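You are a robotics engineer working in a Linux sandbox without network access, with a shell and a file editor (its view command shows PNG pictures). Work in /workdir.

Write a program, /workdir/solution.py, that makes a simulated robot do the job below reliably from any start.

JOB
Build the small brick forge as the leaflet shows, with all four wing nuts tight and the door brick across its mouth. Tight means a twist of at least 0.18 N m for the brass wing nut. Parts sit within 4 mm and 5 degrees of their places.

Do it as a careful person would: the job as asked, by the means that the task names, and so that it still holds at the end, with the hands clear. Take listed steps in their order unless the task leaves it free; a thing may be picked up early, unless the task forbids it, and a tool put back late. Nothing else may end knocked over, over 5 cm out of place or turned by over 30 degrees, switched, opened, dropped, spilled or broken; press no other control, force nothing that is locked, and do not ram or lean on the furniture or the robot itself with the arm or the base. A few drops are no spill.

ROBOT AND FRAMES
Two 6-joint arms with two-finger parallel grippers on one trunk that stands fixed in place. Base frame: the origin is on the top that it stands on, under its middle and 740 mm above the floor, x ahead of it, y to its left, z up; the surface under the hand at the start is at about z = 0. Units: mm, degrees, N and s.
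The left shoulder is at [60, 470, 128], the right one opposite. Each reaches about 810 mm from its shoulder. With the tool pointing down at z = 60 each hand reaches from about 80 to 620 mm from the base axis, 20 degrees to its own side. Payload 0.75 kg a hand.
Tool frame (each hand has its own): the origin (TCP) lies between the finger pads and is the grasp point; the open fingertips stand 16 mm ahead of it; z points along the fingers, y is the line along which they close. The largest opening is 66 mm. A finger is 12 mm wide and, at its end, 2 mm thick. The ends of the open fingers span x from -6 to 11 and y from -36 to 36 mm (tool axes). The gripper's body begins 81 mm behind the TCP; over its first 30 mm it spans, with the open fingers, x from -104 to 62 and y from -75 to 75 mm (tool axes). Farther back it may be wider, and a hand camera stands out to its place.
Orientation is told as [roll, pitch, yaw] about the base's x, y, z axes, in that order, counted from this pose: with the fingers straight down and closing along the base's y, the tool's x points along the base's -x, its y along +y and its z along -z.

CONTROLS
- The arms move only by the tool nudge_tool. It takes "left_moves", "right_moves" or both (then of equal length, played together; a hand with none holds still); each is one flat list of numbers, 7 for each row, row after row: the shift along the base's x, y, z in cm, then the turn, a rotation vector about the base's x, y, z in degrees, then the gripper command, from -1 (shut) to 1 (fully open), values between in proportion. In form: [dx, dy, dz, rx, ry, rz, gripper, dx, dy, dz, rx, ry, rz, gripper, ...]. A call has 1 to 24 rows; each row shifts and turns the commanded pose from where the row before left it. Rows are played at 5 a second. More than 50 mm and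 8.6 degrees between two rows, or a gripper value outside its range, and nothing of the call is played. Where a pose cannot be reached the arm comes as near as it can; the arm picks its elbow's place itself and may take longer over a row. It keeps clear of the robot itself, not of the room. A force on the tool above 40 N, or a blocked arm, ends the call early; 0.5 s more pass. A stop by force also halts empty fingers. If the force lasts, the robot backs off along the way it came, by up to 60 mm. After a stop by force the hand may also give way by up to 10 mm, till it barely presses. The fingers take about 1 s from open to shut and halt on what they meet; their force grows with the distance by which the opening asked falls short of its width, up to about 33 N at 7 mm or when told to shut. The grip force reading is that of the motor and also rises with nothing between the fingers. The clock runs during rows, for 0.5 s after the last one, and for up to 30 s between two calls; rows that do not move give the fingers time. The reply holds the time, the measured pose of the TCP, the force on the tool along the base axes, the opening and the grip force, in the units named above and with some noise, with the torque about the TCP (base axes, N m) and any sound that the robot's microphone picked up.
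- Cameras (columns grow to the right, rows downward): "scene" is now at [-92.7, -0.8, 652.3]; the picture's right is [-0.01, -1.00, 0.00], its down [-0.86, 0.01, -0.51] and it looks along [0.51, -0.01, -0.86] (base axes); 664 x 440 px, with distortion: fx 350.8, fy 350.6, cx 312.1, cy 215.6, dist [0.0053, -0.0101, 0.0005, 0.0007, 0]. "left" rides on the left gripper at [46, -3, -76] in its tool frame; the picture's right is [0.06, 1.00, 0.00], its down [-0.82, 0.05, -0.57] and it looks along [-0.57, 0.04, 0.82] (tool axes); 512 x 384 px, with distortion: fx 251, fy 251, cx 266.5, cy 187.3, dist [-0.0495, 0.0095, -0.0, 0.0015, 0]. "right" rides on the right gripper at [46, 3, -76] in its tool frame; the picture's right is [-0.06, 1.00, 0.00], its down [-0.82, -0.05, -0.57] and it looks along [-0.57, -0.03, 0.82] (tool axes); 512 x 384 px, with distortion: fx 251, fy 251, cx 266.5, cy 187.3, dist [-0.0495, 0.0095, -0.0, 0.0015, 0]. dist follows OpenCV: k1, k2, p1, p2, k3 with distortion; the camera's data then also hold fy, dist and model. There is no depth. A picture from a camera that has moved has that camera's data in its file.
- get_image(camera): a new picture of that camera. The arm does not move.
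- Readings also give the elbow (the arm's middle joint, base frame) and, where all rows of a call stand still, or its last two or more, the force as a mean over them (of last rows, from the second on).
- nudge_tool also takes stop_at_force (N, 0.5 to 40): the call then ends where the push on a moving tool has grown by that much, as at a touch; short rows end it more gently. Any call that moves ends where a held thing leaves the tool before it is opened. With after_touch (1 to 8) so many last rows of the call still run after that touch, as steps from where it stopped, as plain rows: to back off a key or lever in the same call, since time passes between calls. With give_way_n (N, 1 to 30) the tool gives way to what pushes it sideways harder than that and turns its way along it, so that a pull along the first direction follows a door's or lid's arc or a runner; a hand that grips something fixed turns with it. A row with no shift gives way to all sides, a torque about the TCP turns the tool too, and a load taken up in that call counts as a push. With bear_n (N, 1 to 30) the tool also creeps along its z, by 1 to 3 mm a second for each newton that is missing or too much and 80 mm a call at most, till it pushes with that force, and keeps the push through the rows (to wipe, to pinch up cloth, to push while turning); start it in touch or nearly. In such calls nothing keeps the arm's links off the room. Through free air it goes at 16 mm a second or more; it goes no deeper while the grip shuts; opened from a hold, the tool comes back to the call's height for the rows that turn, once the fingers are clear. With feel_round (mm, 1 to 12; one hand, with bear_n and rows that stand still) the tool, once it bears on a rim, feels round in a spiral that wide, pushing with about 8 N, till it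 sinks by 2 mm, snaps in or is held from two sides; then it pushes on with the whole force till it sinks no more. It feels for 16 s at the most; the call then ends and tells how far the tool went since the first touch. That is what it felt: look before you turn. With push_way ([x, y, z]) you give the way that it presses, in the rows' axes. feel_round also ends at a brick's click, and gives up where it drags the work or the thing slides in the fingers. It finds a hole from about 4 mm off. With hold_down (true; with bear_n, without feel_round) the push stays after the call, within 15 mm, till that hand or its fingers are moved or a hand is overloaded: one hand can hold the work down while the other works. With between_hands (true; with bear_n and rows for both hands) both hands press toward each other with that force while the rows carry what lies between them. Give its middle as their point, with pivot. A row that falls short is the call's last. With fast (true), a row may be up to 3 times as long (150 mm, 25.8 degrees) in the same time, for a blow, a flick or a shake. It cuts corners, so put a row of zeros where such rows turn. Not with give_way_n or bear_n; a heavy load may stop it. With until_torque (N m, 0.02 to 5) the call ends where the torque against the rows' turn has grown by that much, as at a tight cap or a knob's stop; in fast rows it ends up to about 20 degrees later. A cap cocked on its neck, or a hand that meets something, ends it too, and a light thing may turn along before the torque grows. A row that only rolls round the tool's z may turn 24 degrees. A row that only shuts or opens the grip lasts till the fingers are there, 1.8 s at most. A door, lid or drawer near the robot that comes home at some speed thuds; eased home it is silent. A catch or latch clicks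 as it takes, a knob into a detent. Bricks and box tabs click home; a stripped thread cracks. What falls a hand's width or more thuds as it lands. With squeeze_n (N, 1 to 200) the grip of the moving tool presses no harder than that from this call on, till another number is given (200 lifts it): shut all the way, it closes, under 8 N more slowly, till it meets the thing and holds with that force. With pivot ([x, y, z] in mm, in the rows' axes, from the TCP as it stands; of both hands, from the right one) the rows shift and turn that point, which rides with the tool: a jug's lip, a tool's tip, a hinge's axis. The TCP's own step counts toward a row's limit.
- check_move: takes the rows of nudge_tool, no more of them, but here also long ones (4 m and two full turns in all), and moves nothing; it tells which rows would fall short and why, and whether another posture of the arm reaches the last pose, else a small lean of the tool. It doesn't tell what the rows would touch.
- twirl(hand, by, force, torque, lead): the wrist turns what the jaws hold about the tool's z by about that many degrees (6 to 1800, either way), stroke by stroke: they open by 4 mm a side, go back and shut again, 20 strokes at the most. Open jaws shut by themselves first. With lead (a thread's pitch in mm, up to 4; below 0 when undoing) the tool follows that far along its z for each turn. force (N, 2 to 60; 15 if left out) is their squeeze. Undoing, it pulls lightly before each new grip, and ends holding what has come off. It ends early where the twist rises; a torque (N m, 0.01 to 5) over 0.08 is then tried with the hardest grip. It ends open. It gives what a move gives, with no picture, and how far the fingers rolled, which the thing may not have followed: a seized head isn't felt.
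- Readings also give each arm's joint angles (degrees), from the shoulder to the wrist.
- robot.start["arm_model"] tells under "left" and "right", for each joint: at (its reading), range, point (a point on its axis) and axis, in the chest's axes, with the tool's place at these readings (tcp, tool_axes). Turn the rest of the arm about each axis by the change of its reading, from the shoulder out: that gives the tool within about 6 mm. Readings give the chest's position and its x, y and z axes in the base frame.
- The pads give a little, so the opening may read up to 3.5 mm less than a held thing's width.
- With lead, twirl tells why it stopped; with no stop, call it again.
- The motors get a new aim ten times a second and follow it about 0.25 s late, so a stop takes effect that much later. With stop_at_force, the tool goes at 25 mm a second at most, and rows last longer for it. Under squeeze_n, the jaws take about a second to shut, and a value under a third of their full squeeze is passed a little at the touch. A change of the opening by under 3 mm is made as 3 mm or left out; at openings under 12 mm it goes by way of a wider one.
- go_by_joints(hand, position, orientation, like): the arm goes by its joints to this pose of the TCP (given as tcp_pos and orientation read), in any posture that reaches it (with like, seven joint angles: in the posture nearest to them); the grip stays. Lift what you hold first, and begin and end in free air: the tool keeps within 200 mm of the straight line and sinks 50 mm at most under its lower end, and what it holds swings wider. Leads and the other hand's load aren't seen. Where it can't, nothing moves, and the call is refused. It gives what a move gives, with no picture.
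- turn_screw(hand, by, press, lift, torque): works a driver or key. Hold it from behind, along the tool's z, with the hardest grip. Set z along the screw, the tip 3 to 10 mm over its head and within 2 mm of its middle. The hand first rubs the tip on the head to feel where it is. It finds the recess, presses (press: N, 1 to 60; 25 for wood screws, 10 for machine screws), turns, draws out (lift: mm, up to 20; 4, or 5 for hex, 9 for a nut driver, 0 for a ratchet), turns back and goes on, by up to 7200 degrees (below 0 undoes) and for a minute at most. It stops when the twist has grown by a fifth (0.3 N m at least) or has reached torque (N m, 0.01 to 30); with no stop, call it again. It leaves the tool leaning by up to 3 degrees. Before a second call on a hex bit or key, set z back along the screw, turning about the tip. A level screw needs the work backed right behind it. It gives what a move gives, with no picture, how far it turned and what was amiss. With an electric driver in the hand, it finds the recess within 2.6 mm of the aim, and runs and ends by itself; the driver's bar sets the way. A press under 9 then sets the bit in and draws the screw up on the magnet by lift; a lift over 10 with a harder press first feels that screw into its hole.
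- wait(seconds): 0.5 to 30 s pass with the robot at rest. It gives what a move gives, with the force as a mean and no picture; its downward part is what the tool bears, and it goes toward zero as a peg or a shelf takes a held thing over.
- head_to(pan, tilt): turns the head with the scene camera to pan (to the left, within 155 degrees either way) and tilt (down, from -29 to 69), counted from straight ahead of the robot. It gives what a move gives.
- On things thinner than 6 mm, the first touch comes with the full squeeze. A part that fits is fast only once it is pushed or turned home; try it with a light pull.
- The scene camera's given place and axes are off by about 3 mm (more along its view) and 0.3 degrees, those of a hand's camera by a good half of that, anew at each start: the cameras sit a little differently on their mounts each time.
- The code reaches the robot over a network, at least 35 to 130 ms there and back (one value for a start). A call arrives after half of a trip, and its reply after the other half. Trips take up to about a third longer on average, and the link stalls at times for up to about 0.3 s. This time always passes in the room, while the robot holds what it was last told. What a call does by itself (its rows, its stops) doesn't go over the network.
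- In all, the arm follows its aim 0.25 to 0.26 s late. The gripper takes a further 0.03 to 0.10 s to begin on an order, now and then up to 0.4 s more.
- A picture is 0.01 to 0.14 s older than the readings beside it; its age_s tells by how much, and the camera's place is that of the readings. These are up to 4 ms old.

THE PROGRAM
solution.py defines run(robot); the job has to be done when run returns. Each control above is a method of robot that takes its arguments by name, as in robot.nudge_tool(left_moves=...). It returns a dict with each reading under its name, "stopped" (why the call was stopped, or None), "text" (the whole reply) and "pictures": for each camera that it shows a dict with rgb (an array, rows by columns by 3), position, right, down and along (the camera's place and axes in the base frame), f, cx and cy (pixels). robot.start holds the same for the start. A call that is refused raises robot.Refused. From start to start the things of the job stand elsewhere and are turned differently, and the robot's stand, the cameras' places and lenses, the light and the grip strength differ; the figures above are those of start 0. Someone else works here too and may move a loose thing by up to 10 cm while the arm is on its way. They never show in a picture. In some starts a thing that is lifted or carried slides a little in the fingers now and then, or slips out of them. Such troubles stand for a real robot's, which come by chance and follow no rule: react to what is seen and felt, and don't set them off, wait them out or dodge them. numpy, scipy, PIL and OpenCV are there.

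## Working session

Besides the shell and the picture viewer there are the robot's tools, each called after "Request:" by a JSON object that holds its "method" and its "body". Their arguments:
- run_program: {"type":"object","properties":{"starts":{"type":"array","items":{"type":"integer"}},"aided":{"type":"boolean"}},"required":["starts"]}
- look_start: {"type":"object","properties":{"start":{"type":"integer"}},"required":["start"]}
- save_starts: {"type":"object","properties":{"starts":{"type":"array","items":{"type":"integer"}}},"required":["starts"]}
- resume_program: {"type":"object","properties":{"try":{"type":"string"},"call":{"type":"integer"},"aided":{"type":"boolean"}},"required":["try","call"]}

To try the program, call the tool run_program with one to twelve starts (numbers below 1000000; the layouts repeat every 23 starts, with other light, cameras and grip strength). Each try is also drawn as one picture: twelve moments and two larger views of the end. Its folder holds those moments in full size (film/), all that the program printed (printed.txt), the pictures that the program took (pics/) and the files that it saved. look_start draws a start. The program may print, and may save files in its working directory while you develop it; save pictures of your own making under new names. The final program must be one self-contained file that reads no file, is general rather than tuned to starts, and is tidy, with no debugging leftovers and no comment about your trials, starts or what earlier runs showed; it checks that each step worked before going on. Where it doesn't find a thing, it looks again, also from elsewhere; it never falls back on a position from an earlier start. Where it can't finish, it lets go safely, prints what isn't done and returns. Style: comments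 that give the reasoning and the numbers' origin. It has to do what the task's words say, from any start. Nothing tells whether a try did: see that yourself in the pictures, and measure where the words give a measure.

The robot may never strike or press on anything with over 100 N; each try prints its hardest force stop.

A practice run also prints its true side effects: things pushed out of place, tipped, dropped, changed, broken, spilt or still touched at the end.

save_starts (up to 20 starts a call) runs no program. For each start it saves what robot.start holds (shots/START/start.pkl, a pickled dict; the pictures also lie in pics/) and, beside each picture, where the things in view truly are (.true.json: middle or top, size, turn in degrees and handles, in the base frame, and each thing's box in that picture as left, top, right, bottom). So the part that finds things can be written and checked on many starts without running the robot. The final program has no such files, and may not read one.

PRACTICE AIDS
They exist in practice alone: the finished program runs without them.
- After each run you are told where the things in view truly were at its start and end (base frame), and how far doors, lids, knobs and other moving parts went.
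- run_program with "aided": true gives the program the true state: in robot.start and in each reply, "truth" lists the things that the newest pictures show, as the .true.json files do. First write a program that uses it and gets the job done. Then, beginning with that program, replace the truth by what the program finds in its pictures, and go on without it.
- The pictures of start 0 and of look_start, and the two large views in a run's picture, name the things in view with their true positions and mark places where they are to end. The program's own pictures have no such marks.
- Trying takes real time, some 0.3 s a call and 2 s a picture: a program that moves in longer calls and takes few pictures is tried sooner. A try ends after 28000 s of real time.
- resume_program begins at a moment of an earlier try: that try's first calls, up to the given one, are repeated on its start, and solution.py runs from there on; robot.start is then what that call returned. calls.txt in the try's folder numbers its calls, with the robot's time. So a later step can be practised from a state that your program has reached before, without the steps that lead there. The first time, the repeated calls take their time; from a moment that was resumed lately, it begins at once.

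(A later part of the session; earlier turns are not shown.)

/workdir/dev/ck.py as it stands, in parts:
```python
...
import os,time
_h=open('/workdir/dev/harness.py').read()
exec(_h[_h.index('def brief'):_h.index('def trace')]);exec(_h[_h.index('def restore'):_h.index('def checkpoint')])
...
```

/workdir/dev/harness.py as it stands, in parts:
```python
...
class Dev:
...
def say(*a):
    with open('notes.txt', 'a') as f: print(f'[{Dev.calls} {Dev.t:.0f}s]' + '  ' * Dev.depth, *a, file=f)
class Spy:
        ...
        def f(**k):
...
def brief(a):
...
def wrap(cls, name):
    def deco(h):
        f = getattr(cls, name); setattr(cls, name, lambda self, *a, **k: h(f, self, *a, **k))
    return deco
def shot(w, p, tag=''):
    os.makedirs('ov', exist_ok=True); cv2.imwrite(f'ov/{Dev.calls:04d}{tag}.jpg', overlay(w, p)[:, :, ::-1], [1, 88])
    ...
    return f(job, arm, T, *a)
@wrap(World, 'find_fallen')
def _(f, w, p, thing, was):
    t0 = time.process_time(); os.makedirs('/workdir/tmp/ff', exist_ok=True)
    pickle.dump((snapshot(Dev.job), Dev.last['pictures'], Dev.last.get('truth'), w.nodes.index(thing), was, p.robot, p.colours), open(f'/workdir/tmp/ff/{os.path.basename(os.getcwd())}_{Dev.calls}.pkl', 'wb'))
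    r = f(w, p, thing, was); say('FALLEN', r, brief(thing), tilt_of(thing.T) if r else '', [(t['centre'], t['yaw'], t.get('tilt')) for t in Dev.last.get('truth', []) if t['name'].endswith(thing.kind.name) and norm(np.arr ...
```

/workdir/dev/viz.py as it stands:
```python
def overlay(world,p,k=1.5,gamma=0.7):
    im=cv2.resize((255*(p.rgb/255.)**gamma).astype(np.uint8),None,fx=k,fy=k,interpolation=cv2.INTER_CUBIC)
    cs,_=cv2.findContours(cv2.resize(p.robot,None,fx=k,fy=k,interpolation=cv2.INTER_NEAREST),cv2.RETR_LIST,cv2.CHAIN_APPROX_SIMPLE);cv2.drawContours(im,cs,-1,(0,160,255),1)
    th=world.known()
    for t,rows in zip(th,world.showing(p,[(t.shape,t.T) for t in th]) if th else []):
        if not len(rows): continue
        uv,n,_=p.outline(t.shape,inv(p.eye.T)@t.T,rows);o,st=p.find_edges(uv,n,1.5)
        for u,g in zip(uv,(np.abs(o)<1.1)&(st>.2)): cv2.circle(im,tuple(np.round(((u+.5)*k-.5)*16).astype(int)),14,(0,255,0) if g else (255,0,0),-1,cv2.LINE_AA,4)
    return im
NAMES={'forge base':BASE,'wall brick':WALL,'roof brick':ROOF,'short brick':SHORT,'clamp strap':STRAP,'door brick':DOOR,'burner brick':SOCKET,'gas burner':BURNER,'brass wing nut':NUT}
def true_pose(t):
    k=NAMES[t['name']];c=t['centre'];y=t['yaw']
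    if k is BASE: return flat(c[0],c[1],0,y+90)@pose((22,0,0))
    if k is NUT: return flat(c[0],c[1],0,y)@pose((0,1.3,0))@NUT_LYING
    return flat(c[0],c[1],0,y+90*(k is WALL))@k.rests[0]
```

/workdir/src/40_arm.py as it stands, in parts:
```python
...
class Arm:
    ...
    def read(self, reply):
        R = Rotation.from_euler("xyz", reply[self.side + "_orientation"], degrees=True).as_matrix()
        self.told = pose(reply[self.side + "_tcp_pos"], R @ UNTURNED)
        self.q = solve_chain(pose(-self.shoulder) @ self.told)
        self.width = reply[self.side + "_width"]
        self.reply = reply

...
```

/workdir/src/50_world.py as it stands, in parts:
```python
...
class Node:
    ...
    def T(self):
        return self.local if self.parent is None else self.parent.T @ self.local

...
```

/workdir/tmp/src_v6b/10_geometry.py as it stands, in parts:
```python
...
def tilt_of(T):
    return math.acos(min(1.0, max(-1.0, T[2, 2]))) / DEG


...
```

```bash
cd /workdir; cat src/50_world.py
```

```text
# ---------------------------------------------------------------------------
# What is where. One Kalman filter holds the poses of all things together with the errors of the
# cameras and arms, so every picture of a known thing also calibrates the arm that took it.
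# ---------------------------------------------------------------------------

# The head's post, which leans back, and the feet of the two arms.
FIXTURES = Shape([cone(6, 0, (0, 20), (55, 55), 20), shifted(cone(5, 0, (10, 560), (30, 30)), turn(Y, -13), 20)]
                 + [s for y in (470, -470) for s in (cone(60, y, (0, 20), (112, 112), 20), cone(60, y, (20, 150), (80, 75), 20),
                                                     box((-160, 0), (y - 60, y + 60), (0, 90), 20))])
ARM_DRIFT, HEAD_DRIFT = spread(0.5, 0.1), spread(0.5, 0.05)
ON_TABLE = np.array([1, 1, 0.03, 0.03, 0.03, 1])  # a thing that lies on something is unsure only along it


def on_table(P):
    return (P[..., 0] > -60) & (P[..., 0] < 730) & (np.abs(P[..., 1]) < 690)


class Node:
    """A thing or a camera. Its pose is kept in the frame of what carries it: the table, the base or an arm."""

    def __init__(self, kind=None, local=None, parent=None):
        self.kind, self.local, self.parent = kind, local, parent
        self.shape = kind and kind.shape
        self.at = None
        self.unsure = False  # has to be searched for before its edges can be followed
        self.doubts = 0  # pictures in a row that should have shown it and did not
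        self.sketchy = False  # only its place is known, not how it lies
        self.built_in = False
        self.failures = 0  # tries to put it in its place that came to nothing
        self.merit = 0.0  # how well it fitted when it was found
        self.last_seen = None

    @property
    def T(self):
        return self.local if self.parent is None else self.parent.T @ self.local

    def slopes(self, size):
        """How the pose, as a twist about the origin, changes with the world's state."""
        J = np.zeros((6, size)) if self.parent is None else self.parent.slopes(size)
        J[:, self.at] = lever(self.T[:3, 3], np.eye(3) if self.parent is None else self.parent.T[:3, :3])
        return J

    def correct(self, step):
        if self.local is not None:
            self.local = twisted(self.local, step)


class World:
    def __init__(self, robot):
        self.robot = robot
        self.random = np.random.default_rng(0)
        self.arms = [Arm(robot, side) for side in ("left", "right")]
        self.head = Node(local=np.eye(4))
        self.eyes = {"scene": Node(local=np.eye(4), parent=self.head)}
        self.eyes.update({arm.side: Node(parent=arm) for arm in self.arms})
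        self.last_view = {}
        self.things = [Node(kind) for kind in KINDS for _ in range(kind.count)]
        self.base = self.things[0]
        self.rack = []  # where straps were seen on their rack, which stays behind
        self.nodes = [*self.arms, self.head, *self.eyes.values(), *self.things]
        self.size = 0
        for node in self.nodes:
            node.at = slice(self.size, self.size + getattr(node, "ERRORS", 6))
            self.size = node.at.stop
        self.P = np.zeros((self.size, self.size))
        self.reset(self.eyes["scene"], spread((3, 3, 4), 0.3))
        for arm in self.arms:
            joints = np.diag(np.square([1.5, 0.8, 0.8, 3.0, 1.5, 2.5]))
            self.reset(arm, block_diag(joints, spread(3, (0.35, 0.35, 0)), ARM_DRIFT))
            picture = Picture(robot.start["pictures"][arm.side])
            told = inv(arm.told) @ picture.told
            mount, fit = find_mount(picture, told, arm.width, self.random)
            self.eyes[arm.side].local = mount if fit > 0.5 else told
            self.reset(self.eyes[arm.side], spread(0.4 if fit > 0.5 else 2, 0.18))

    def reset(self, node, covariance):
        self.P[node.at], self.P[:, node.at] = 0, 0
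        self.P[node.at, node.at] = covariance

    def set(self, thing, T, covariance, parent=None):
        """Starts a thing afresh at a pose, which is unsure by a covariance in its parent's axes."""
        thing.parent, thing.local = parent, T if parent is None else inv(parent.T) @ T
        thing.unsure, thing.sketchy, thing.doubts = True, False, 0
        self.reset(thing, covariance)

    def set_down(self, thing, T, mm, degrees, parent=None):
        self.set(thing, T, spread(mm, degrees) * ON_TABLE ** 2, parent)

    def loosen(self, thing, covariance):
        """Allows for a thing having moved a little."""
        self.P[thing.at, thing.at] += covariance
        thing.unsure = True

    def lose(self, thing):
        if thing.local is not None:
            thing.last_seen = thing.T if thing.parent is None else None
        thing.local, thing.parent, thing.built_in = None, None, False

    def known(self, kind=None):
        return [t for t in self.things if t.local is not None and kind in (None, t.kind)]

    def correct(self, step):
        for node in self.nodes:
            node.correct(step[node.at])

    def take(self, camera):
        """A new picture, with the robot masked out and the colours sorted."""
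        picture = Picture(self.robot.get_image(camera=camera)["pictures"][camera])
        picture.eye = eye = self.eyes[camera]
        far, angle = gap(self.last_view.get(camera, np.eye(4)), picture.told)
        self.last_view[camera] = picture.told
        if camera == "scene":
            self.recall(picture)
        else:
            # What the arm's model leaves unexplained holds for about a hand's length of travel.
            arm, kept = eye.parent, math.exp(-(far + 3 * angle) / 200)
            arm.drift = arm.drift * kept
            at = slice(arm.at.stop - 6, arm.at.stop)
            self.P[at] *= kept
            self.P[:, at] *= kept
            self.P[at, at] += (1 - kept ** 2) * ARM_DRIFT
        into = inv(eye.T)
        for arm in self.arms:
            if arm is eye.parent:
                for cloud in finger_outlines(arm.width):
                    picture.paint(picture.robot, move(inv(eye.local), cloud), 4)
                if arm.load and arm.load.kind is NUT:  # its wing tips show in front of the fingers
                    picture.paint(picture.robot, move(into @ arm.load.T, NUT.shape.corners), 7, 0)
                continue
            hull = 44 * unit(np.array(list(itertools.product((1, 0, -1), repeat=3))))
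            bodies = [ball + hull for ball in arm.balls(arm.q)] + [move(arm.T, s.corners) for s in gripper(OPEN).solids]
            for corners in bodies:
                if move(into, corners)[:, 2].min() > 20:
                    picture.paint(picture.robot, move(into, corners), 3)
        grid = np.mgrid[4:picture.width:12, 4:picture.height:12].reshape(2, -1).T.astype(float)
        table = self.on_plane(picture, grid, 0)
        bare = on_table(table) & picture.clear(grid)
        picture.sort_colours(grid[bare & (picture.pick(self.covered(picture), grid) == 0)])
        return picture

    def recall(self, picture):
        """Puts the head where it was for one of its pictures."""
        self.head.local = picture.told
        self.reset(self.head, HEAD_DRIFT)

    def on_plane(self, picture, pixels, z):
        T = picture.eye.T
        rays = picture.rays(pixels) @ T[:3, :3].T
        return T[:3, 3] + rays * ((z - T[2, 3]) / np.minimum(rays[:, 2], -1e-3))[:, None]

    def covered(self, picture):
        """A mask of the pixels that known things account for."""
        mask, into = np.zeros_like(picture.robot), inv(picture.eye.T)
        for shape, T in [(FIXTURES, np.eye(4))] + [(t.shape, t.T) for t in self.known()]:
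            for solid in shape.solids:
                Q = move(into @ T, solid.corners)
                if Q[:, 2].min() > 5:
                    picture.paint(mask, Q, 1)
        return mask

    def showing(self, picture, placed):
        """For each (shape, pose), the edge points that the picture should show, thinned to about 3 px apart."""
        camera, found = picture.eye.T, []
        for shape, T in placed:
            rows = np.flatnonzero(shape.facing(move(inv(T), camera[:3, 3])))
            Q = move(inv(camera) @ T, shape.points[rows])
            pixels = picture.project(Q)
            good = picture.clear(pixels) & (Q[:, 2] > 20)
            _, firsts = np.unique(pixels[good] // 3 @ [1, 1000], return_index=True)
            found.append(rows[good][np.sort(firsts)])
        points = np.vstack([move(T, shape.points[rows]) for (shape, T), rows in zip(placed, found)])
        hidden = np.zeros(len(points), bool)
        sight = unit(points - camera[:3, 3])
        for shape, T in [(FIXTURES, np.eye(4))] + [(t.shape, t.T) for t in self.known()] + placed[:len(placed) == 1]:
            middle = move(T, shape.middle) - camera[:3, 3]
            near = np.flatnonzero((middle @ middle - (sight @ middle) ** 2 < shape.radius ** 2) & ~hidden)
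            eye, local = move(inv(T), camera[:3, 3]), move(inv(T), points[near])
            for solid in shape.solids if len(near) else ():
                hidden[near] |= solid.hides(eye, local, 0.7)
        return [rows[~h] for rows, h in zip(found, np.split(hidden, np.cumsum([len(rows) for rows in found])))]

    def support(self, picture, shape, T, rows):
        """The share of these edge points at which the picture has an edge, within a pixel or the 0.55 mm
        to which the shapes are known."""
        pixels, normals, Q = picture.outline(shape, inv(picture.eye.T) @ T, rows)
        near = np.clip(0.55 * picture.f[0] / Q[:, 2], 1.1, 2.5)
        offsets, strengths = picture.find_edges(pixels, normals, near.max() + 0.4)
        return float(((np.abs(offsets) < near) & (strengths > 0.2)).mean())

    def score(self, picture, kind, poses, rows, blur):
        """How well a kind of thing fits the picture at each of many poses: by its edges, and a little by its colour."""
        poses = inv(picture.eye.T) @ poses
        pixels, normals, _ = picture.outline(kind.shape, poses, rows)
        eyes = -np.einsum("nji,nj->ni", poses[:, :3, :3], poses[:, :3, 3])
        shown = kind.shape.facing(eyes, rows) & picture.clear(pixels)
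        edges = (picture.edge_support(pixels, normals, blur) * shown).sum(1) / (shown.sum(1) + 0.1 * len(rows))
        return edges + 0.4 * self.tint(picture, kind, poses)

    def tint(self, picture, kind, poses, alone=False):
        """The share of a thing's core that has its colour, for poses in the camera's frame.
        For a thing that lies alone, that colour counts against it where it runs on past the ends."""
        def share(colour, points):
            pixels = picture.project(move_many(poses, points))
            clear = picture.clear(pixels)
            return (picture.pick(picture.colours[colour], pixels) * clear).sum(-1) / (clear.sum(-1) + 0.5)
        best = np.max([share(*mark) for mark in [(kind.colour, kind.core), *kind.marks]], 0)
        return best - (0.8 * share(kind.colour, kind.beyond) if alone else 0)

    def search(self, placed, centre, covariance, pixels, count):
        """The twist about a centre, drawn from a covariance, that gives the best fit for some (picture, kind, pose, rows).
        Rounds of guesses close in on it while the edges are sharpened from a blur of so many pixels."""
        root = np.linalg.cholesky(covariance + 1e-12 * np.eye(6))
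        total = sum(len(rows) for *_, rows in placed)
        placed = [(*what, rows[::math.ceil(total / (70 + 20 * len(placed)))]) for *what, rows in placed]
        guesses = np.vstack([np.zeros(6), self.random.normal(size=(count, 6))])
        for blur in [b for b in (10, 6, 6, 3, 3) if b <= max(3, 0.7 * pixels)] + [1.5, 1.5]:
            moves = twisted_many(pose(centre), guesses @ root.T) @ pose(-centre)
            scores = sum(len(rows) * self.score(picture, kind, moves @ T, rows, blur) for picture, kind, T, rows in placed)
            scores = scores / sum(len(rows) for *_, rows in placed) - 0.003 * (guesses ** 2).sum(1)
            best = guesses[np.argsort(-scores)[:max(8, count // 60)]]
            jitter = self.random.multivariate_normal(np.zeros(6), 0.4 * np.cov(best.T) + 1e-4 * np.eye(6), max(60, count // 4))
            guesses = np.vstack([best, best[self.random.integers(0, len(best), len(jitter))] + jitter])
        return root @ best[0]

    def fit(self, picture, things):
        """Corrects the state from the edges of these things. Returns the support of each that was in view."""
        eye = picture.eye
        rows = dict(zip(things, self.showing(picture, [(t.shape, t.T) for t in things]))) if things else {}
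        things = sorted((t for t in things if len(rows[t]) >= 12), key=lambda t: -len(rows[t]))
        if not things:
            return {}
        total = np.zeros(self.size)
        # How unsure the best seen thing is against the camera tells whether a search has to come first.
        lead = things[0]
        centre = move(lead.T, lead.shape.points[rows[lead]].mean(0))
        J = lever(-centre) @ (lead.slopes(self.size) - eye.slopes(self.size))
        S = J @ self.P @ J.T + spread(0.01, 0.001)
        unsure = math.sqrt(np.trace(S[:3, :3]) + np.trace(S[3:, 3:]) * lead.shape.radius ** 2 / 3)
        pixels = unsure * picture.f[0] / norm(centre - eye.T[:3, 3])
        if pixels > 2.5:
            placed = [(picture, t.kind, t.T, rows[t]) for t in things[:8]]
            total = self.P @ J.T @ np.linalg.solve(S, self.search(placed, centre, S, pixels, 2500 if pixels > 8 else 600))
            self.correct(total)
        supports = {}
        for reach in (4, 3, 2, None, 2, 1.5):
            if reach in (4, None):
                rows = dict(zip(things, self.showing(picture, [(t.shape, t.T) for t in things])))
                things = [t for t in things if len(rows[t]) >= 12]
            if reach is None:  # things that do not fit are not where they were thought to be
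                supports = {t: self.support(picture, t.shape, t.T, rows[t]) for t in things}
                things = [t for t in things if supports[t] > 0.45]
            if not things:
                self.correct(-total)
                return supports
            if reach:
                H, g = self.weigh_edges(picture, things, rows, reach)
                gain = np.eye(self.size) + self.P @ H
                step = np.linalg.solve(gain, self.P @ g - total)
                self.correct(step)
                total = total + step
        self.P = np.linalg.solve(gain, self.P)
        self.P = (self.P + self.P.T) / 2
        for thing in things:
            thing.unsure = False
        return supports

    def weigh_edges(self, picture, things, rows, reach):
        """The normal equations that the edges found within reach pixels give for the state."""
        camera, of_eye = picture.eye.T, picture.eye.slopes(self.size)
        H, g = np.zeros((self.size, self.size)), np.zeros(self.size)
        for thing in things:
            pixels, normals, Q = picture.outline(thing.shape, inv(camera) @ thing.T, rows[thing])
            offsets, strengths = picture.find_edges(pixels, normals, reach)
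            weights = np.clip((strengths - 0.15) / 0.5, 0, 1) / (1 + (offsets / (0.25 * reach)) ** 2) ** 2 / 0.5 ** 2
            points = move(camera, Q)
            centre = points.mean(0)
            pull = np.einsum("ni,nij->nj", normals, picture.slopes(Q)) @ camera[:3, :3].T
            A = np.c_[pull, np.cross(points - centre, pull)]
            own = A.T @ (A * weights[:, None])
            # Shading shifts all edges of a thing alike, by about 0.25 px, however many there are.
            shift = 0.25 * Q[:, 2].mean() / picture.f[0]
            damp = np.linalg.inv(np.eye(6) + own @ spread(shift, shift / thing.shape.radius / DEG))
            J = lever(-centre) @ (thing.slopes(self.size) - of_eye)
            H += J.T @ damp @ own @ J
            g += J.T @ damp @ A.T @ (weights * offsets)
        return H, g

    def look(self, camera):
        """Takes a picture and learns from all known things in it. The picture keeps their supports."""
        picture = self.take(camera)
        here = picture.eye.T[:3, 3]
        # The edges of a thing under 14 px in radius blur into one another; paper and wood are not measured exactly.
        things = [t for t in self.known() if t.kind not in (LEAFLET, HOLDER) and not t.sketchy
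                  and t.shape.radius * picture.f[0] / norm(t.T[:3, 3] - here) > 14]
        unsure = [t for t in things if t.unsure]
        picture.supports = self.fit(picture, [t for t in things if not t.unsure])
        for thing in sorted(unsure, key=lambda t: -t.shape.radius):
            picture.supports.update(self.fit(picture, [thing]))
        for thing, support in picture.supports.items():
            if support > 0.45:
                thing.doubts = 0
            elif support < 0.3 and self.in_view(picture, thing) > 0.5:
                thing.doubts += 1
        return picture

    def in_view(self, picture, thing):
        """The share of a thing that is neither hidden nor outside the picture."""
        camera, points = picture.eye.T, move(thing.T, thing.kind.core)
        seen = picture.clear(picture.project(move(inv(camera), points)))
        for other in self.known():
            for solid in other.shape.solids if other is not thing else ():
                seen &= ~solid.hides(move(inv(other.T), camera[:3, 3]), move(inv(other.T), points), 1)
        return seen.mean()

    def forge(self):
        """The base and all that has been built onto it."""
        return [thing for thing in self.known() if thing is self.base or thing.built_in]

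    def follow_forge(self, picture, circles):
        """A forge that fits a picture poorly may have been pushed. It is sought as a whole, within each
        of some (mm, degrees) in turn, and is moved only where that fits clearly better."""
        things = [thing for thing in self.forge() if thing.kind is not NUT]

        def fitting(supports):
            return np.mean([supports[thing] for thing in things if thing in supports] or [0])
        before = fitting(picture.supports)
        for mm, degrees in circles if before < 0.6 else ():
            covariance, states = self.P.copy(), [dict(vars(node)) for node in self.nodes]
            self.set_down(self.base, self.base.T, mm, degrees)
            supports = self.fit(picture, things)
            if fitting(supports) > max(0.62, before + 0.2):
                picture.supports.update(supports)
                return
            self.P = covariance
            for node, state in zip(self.nodes, states):
                vars(node).update(state)

    def candidates(self, picture, kind, rest, colour, core, free, near, radius):
        """Places where a thing of this kind may lie in this way, going by one of its colours, each with its merit."""
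        v, u = np.nonzero((picture.colours[colour] > 0.6) & free)
        if len(u) < 3:
            return []
        middle = move(rest, core.mean(0))
        spots = self.on_plane(picture, np.c_[u, v][self.random.integers(0, len(u), min(30000, 30 * len(u)))], middle[2])
        spots = spots[(norm(spots[:, :2] - near[:2], axis=1) < radius) & on_table(spots)][:10000]
        twists = np.c_[spots - middle, np.zeros((len(spots), 2)), self.random.uniform(-math.pi, math.pi, len(spots))]
        if not len(spots):
            return []
        if kind is LEAFLET:  # it faces the robot
            twists[:, 5] /= 12
        twists[:, :2] += self.random.normal(size=(len(spots), 2)) * (0.3 * kind.shape.radius if kind is NUT else 1)
        poses = twisted_many(pose(middle), twists) @ pose(-middle) @ rest
        into = inv(picture.eye.T)
        poses = poses[np.argsort(-self.tint(picture, kind, into @ poses, True))[:2500]]
        rows = np.sort(self.random.permutation(len(kind.shape.points))[:450 if kind is BURNER else 110])  # few of a round body's show
        size = kind.shape.radius * picture.f[0] / np.median(norm(spots - picture.eye.T[:3, 3], axis=1))
        poses = poses[np.argsort(-self.score(picture, kind, poses, rows, 6 if size > 60 else 3))]
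        found = []
        while len(poses) and len(found) < 2 * kind.count + 3:
            T, centre = poses[0], move(poses[0], kind.shape.middle)
            apart = np.abs(move(poses[0], kind.shape.corners[:6]) - move_many(poses, kind.shape.corners[:6])).max((1, 2))
            poses = poses[(apart > 0.5 * kind.shape.radius) & ((kind is BASE) | (kind is NUT) | (norm(poses[:, :3, 3] - T[:3, 3], axis=1) > 20))]
            wide = spread(2 + 0.06 * kind.shape.radius, 12 if kind is NUT else 5) * np.array([1, 1, 0, 0, 0, 1])
            facing = np.flatnonzero(kind.shape.facing(move(inv(T), picture.eye.T[:3, 3])))
            twist = self.search([(picture, kind, T, facing)], centre, wide, 0.12 * size, 240)
            T = twisted(pose(centre), twist) @ pose(-centre) @ T
            found.append((self.merit(picture, kind, T, free), kind, T))
        return found

    def merit(self, picture, kind, T, free, alone=True):
        """About 0.9 for a thing that is there and in full view, and under 0.5 for a chance fit."""
        rows = self.showing(picture, [(kind.shape, T)])[0]
        seen = inv(picture.eye.T) @ T
        bare = picture.pick(free, picture.project(move(seen, kind.core))).mean()
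        if len(rows) < 12 or bare < 0.45 or not on_table(T[:3, 3]):
            return 0.0
        pixels, normals, _ = picture.outline(kind.shape, seen, rows)
        edges = (self.support(picture, kind.shape, T, rows) + (picture.edge_support(pixels, normals, 1.5) > 0.25).mean()) / 2
        return edges + 0.4 * (self.tint(picture, kind, seen, alone) - 1) + 0.3 * (bare - 1)

    def detect(self, picture, kinds, near=(300, 0), radius=800, usual=True, least=0.6):
        """Looks for the missing things of these kinds within a radius of a place, and returns those found."""
        free = (self.covered(picture) | picture.robot) == 0
        options = [option for kind in kinds if len(self.known(kind)) < kind.count
                   for rest in kind.rests[:1 if usual else None] for mark in [(kind.colour, kind.core), *kind.marks]
                   for option in self.candidates(picture, kind, rest, *mark, free, np.array(near), radius)]
        found = []
        for merit, kind, T in sorted(options, key=lambda option: -option[0]):
            missing = [t for t in self.things if t.kind is kind and t.local is None]
            taken = any(t.shape.distance(move(inv(t.T) @ T, kind.core)).min() < -0.5 for t in self.known())
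            if merit > least and missing and not taken:
                missing[0].merit = merit
                self.set_down(missing[0], T, 3, 4)
                found.append(missing[0])
                if kind is STRAP and T[2, 3] > 10:
                    self.rack = self.rack[-1:] + [T]
        for thing in found:
            if thing.kind not in (LEAFLET, HOLDER):
                self.fit(picture, [thing])
        return found

    def dropped(self, kind, was, count):
        """Many poses, level and tilted, in which a part may have come to lie on or against the forge after a fall from was."""
        middle, tops = self.base.T[:2, 3], np.zeros((400, 400), np.float32)  # the forge's heights, on a grid of 2 mm
        for thing in self.forge():
            # Rods, nuts and the burner are too slender to carry anything.
            for solid in thing.shape.solids[:{BASE: 3, NUT: 0, BURNER: 0}.get(thing.kind)]:
                corners = move(thing.T, solid.corners)
                outline = cv2.convexHull(np.round((corners[:, :2] - middle) / 2 + 200).astype(np.int32))
                tops = np.maximum(tops, cv2.fillConvexPoly(0 * tops, outline, corners[:, 2].max()))
        twists = self.random.normal(size=(count, 6)) * np.r_[30, 30, 0, np.array([22, 9, 25]) * DEG]
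        twists[::3, 3:5] = 0
        twists[::4, [0, 1, 5]] *= 0.25  # some have dropped straight down, and others have bounced away
        twists[1::2, [0, 1, 5]] *= 2.5
        rest = kind.rests[self.random.integers(2)]
        poses = flat(*was[:2, 3], 0, yaw_of(was)) @ twisted_many(np.eye(4), twists) @ pose(-move(rest, kind.shape.middle)) @ rest
        skin = move_many(poses, kind.shape.skin[::max(1, len(kind.shape.skin) // 60)])
        cells = np.clip(np.round((skin[..., :2] - middle) / 2 + 200).astype(int), 0, 399)
        poses[:, 2, 3] += (tops[cells[..., 1], cells[..., 0]] - skin[..., 2]).max(1)
        # Some have caught on the rods, at any height.
        poses[::5, 2, 3] += self.random.random(len(poses[::5])) * np.maximum(0, ROD_TOP + 20 - poses[::5, 2, 3])
        return poses

    def freeze(self, picture):
        """Readies a picture for find_fallen: it keeps its camera's present pose, and the edges of known things count less."""
        picture.eye, known = Node(local=picture.eye.T), [(t.shape, t.T) for t in self.known()]
        fresh = np.ones(picture.robot.shape, np.float32)
        for (shape, T), rows in zip(known, self.showing(picture, known)):
            for pixel in picture.outline(shape, inv(picture.eye.T) @ T, rows)[0]:
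                cv2.circle(fresh, np.round(pixel).astype(int), 2, 0.3, -1)
        picture.edge_maps(1.5)
        picture.maps = {"sharp": [edges * fresh for edges in picture.maps["sharp"]]}
        return picture

    def find_fallen(self, pictures, thing, was):
        """Looks for a part that has fallen onto the forge. Among so many edges one picture gives
        chance fits, so it has to show in several. Returns whether it was found."""
        def ranked(poses):
            return poses[np.argsort(-sum(self.score(picture, kind, poses, rows, 6) for picture in pictures))]
        kind, best = thing.kind, (0.68, None)
        rows = np.sort(self.random.permutation(len(kind.shape.points))[:450 if kind is BURNER else 90])
        guesses = ranked(np.vstack([ranked(self.dropped(kind, was, 2500))[:40] for _ in range(24 * len(pictures))]))
        for _ in range(24):
            T = guesses[0]
            apart = np.abs(move(T, kind.shape.corners[:8]) - move_many(guesses, kind.shape.corners[:8])).max((1, 2))
            guesses = np.vstack([guesses[apart > 12], guesses[apart <= 12]])
            for mm, pixels in ((5, 10), (2, 4)):
                centre = move(T, kind.shape.middle)
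                placed = [(picture, kind, T, shown) for picture in pictures
                          for shown in self.showing(picture, [(kind.shape, T)]) if len(shown) > 20]
                if len(placed) > 1:
                    T = twisted(pose(centre), self.search(placed, centre, spread(mm, 1.3 * mm), pixels, 600)) @ pose(-centre) @ T
            if len(placed) > 1 and all(t.shape.distance(move(inv(t.T) @ T, kind.core)).min() > -3.5 for t in self.known()):
                merits = [self.merit(picture, kind, T, 1 - picture.robot, False) for picture, *_ in placed]
                best = max(best, (np.mean(sorted(merits)[-2:]), T), key=lambda pair: pair[0])
        if best[1] is not None:
            T = max((best[1] @ same for same in kind.same), key=lambda T: T[2, 1] + T[2, 2])  # the way up that its grips expect
            self.set(thing, T, spread(2, 2), self.base)
        return best[1] is not None

    def spot_nuts(self, picture):
        """From afar a wing nut is just a speck of brass; how it lies is left to a closer look."""
        brass = (picture.colours["brass"] > 0.7) & ((self.covered(picture) | picture.robot) == 0)
        _, labels = cv2.connectedComponents(cv2.dilate(brass.astype(np.uint8), np.ones((3, 3))))
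        specks = [np.argwhere((labels == i) & brass)[:, ::-1] for i in range(1, labels.max() + 1)]
        for pixels in sorted(specks, key=lambda s: -len(s)):
            spot = self.on_plane(picture, pixels.mean(0, keepdims=True), 6)[0]
            area = len(pixels) * (norm(spot - picture.eye.T[:3, 3]) / picture.f[0]) ** 2  # 150 to 400 mm2 for a whole nut
            missing = [t for t in self.things if t.kind is NUT and t.local is None]
            if (missing and 50 < area < 1200 and on_table(spot)
                    and all(norm(t.T[:2, 3] - spot[:2]) > 25 for t in self.known(NUT))):
                self.set_down(missing[0], flat(*spot[:2], 0, 0), 5, 5)
                missing[0].sketchy = True
```

```bash
cd /workdir; python3 - <<'P'
s=open('dev/harness.py').read()
i=s.index("@wrap(World, 'find_fallen')")
s=s[:i]+'''@wrap(World, 'find_fallen')
def _(f, w, ps, thing, was):
    t0 = time.process_time(); p = ps[-1]
    r = f(w, ps, thing, was); say('FALLEN', len(ps), r, brief(thing), tilt_of(thing.T) if r else '', [(t['centre'], t['yaw'], t.get('tilt')) for t in Dev.last.get('truth', []) if t['name'].endswith(thing.kind.name) and norm(np.array(t['centre'][:2]) - w.base.T[:2, 3]) < 250], f'cpu {time.process_time() - t0:.1f}')
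    try: shot(w, p, 'f')
    except Exception as e: say('shot failed', e)
    return r
'''
open('dev/harness.py','w').write(s)
P
sleep 150; cat tmp/plan_a.txt tmp/plan_b.txt | cut -c1-220 | tail -30
```

```text
3 126 wall : [burne]R0(4) [wing ]R0(9)L35(6)L0d13
2 92 
```

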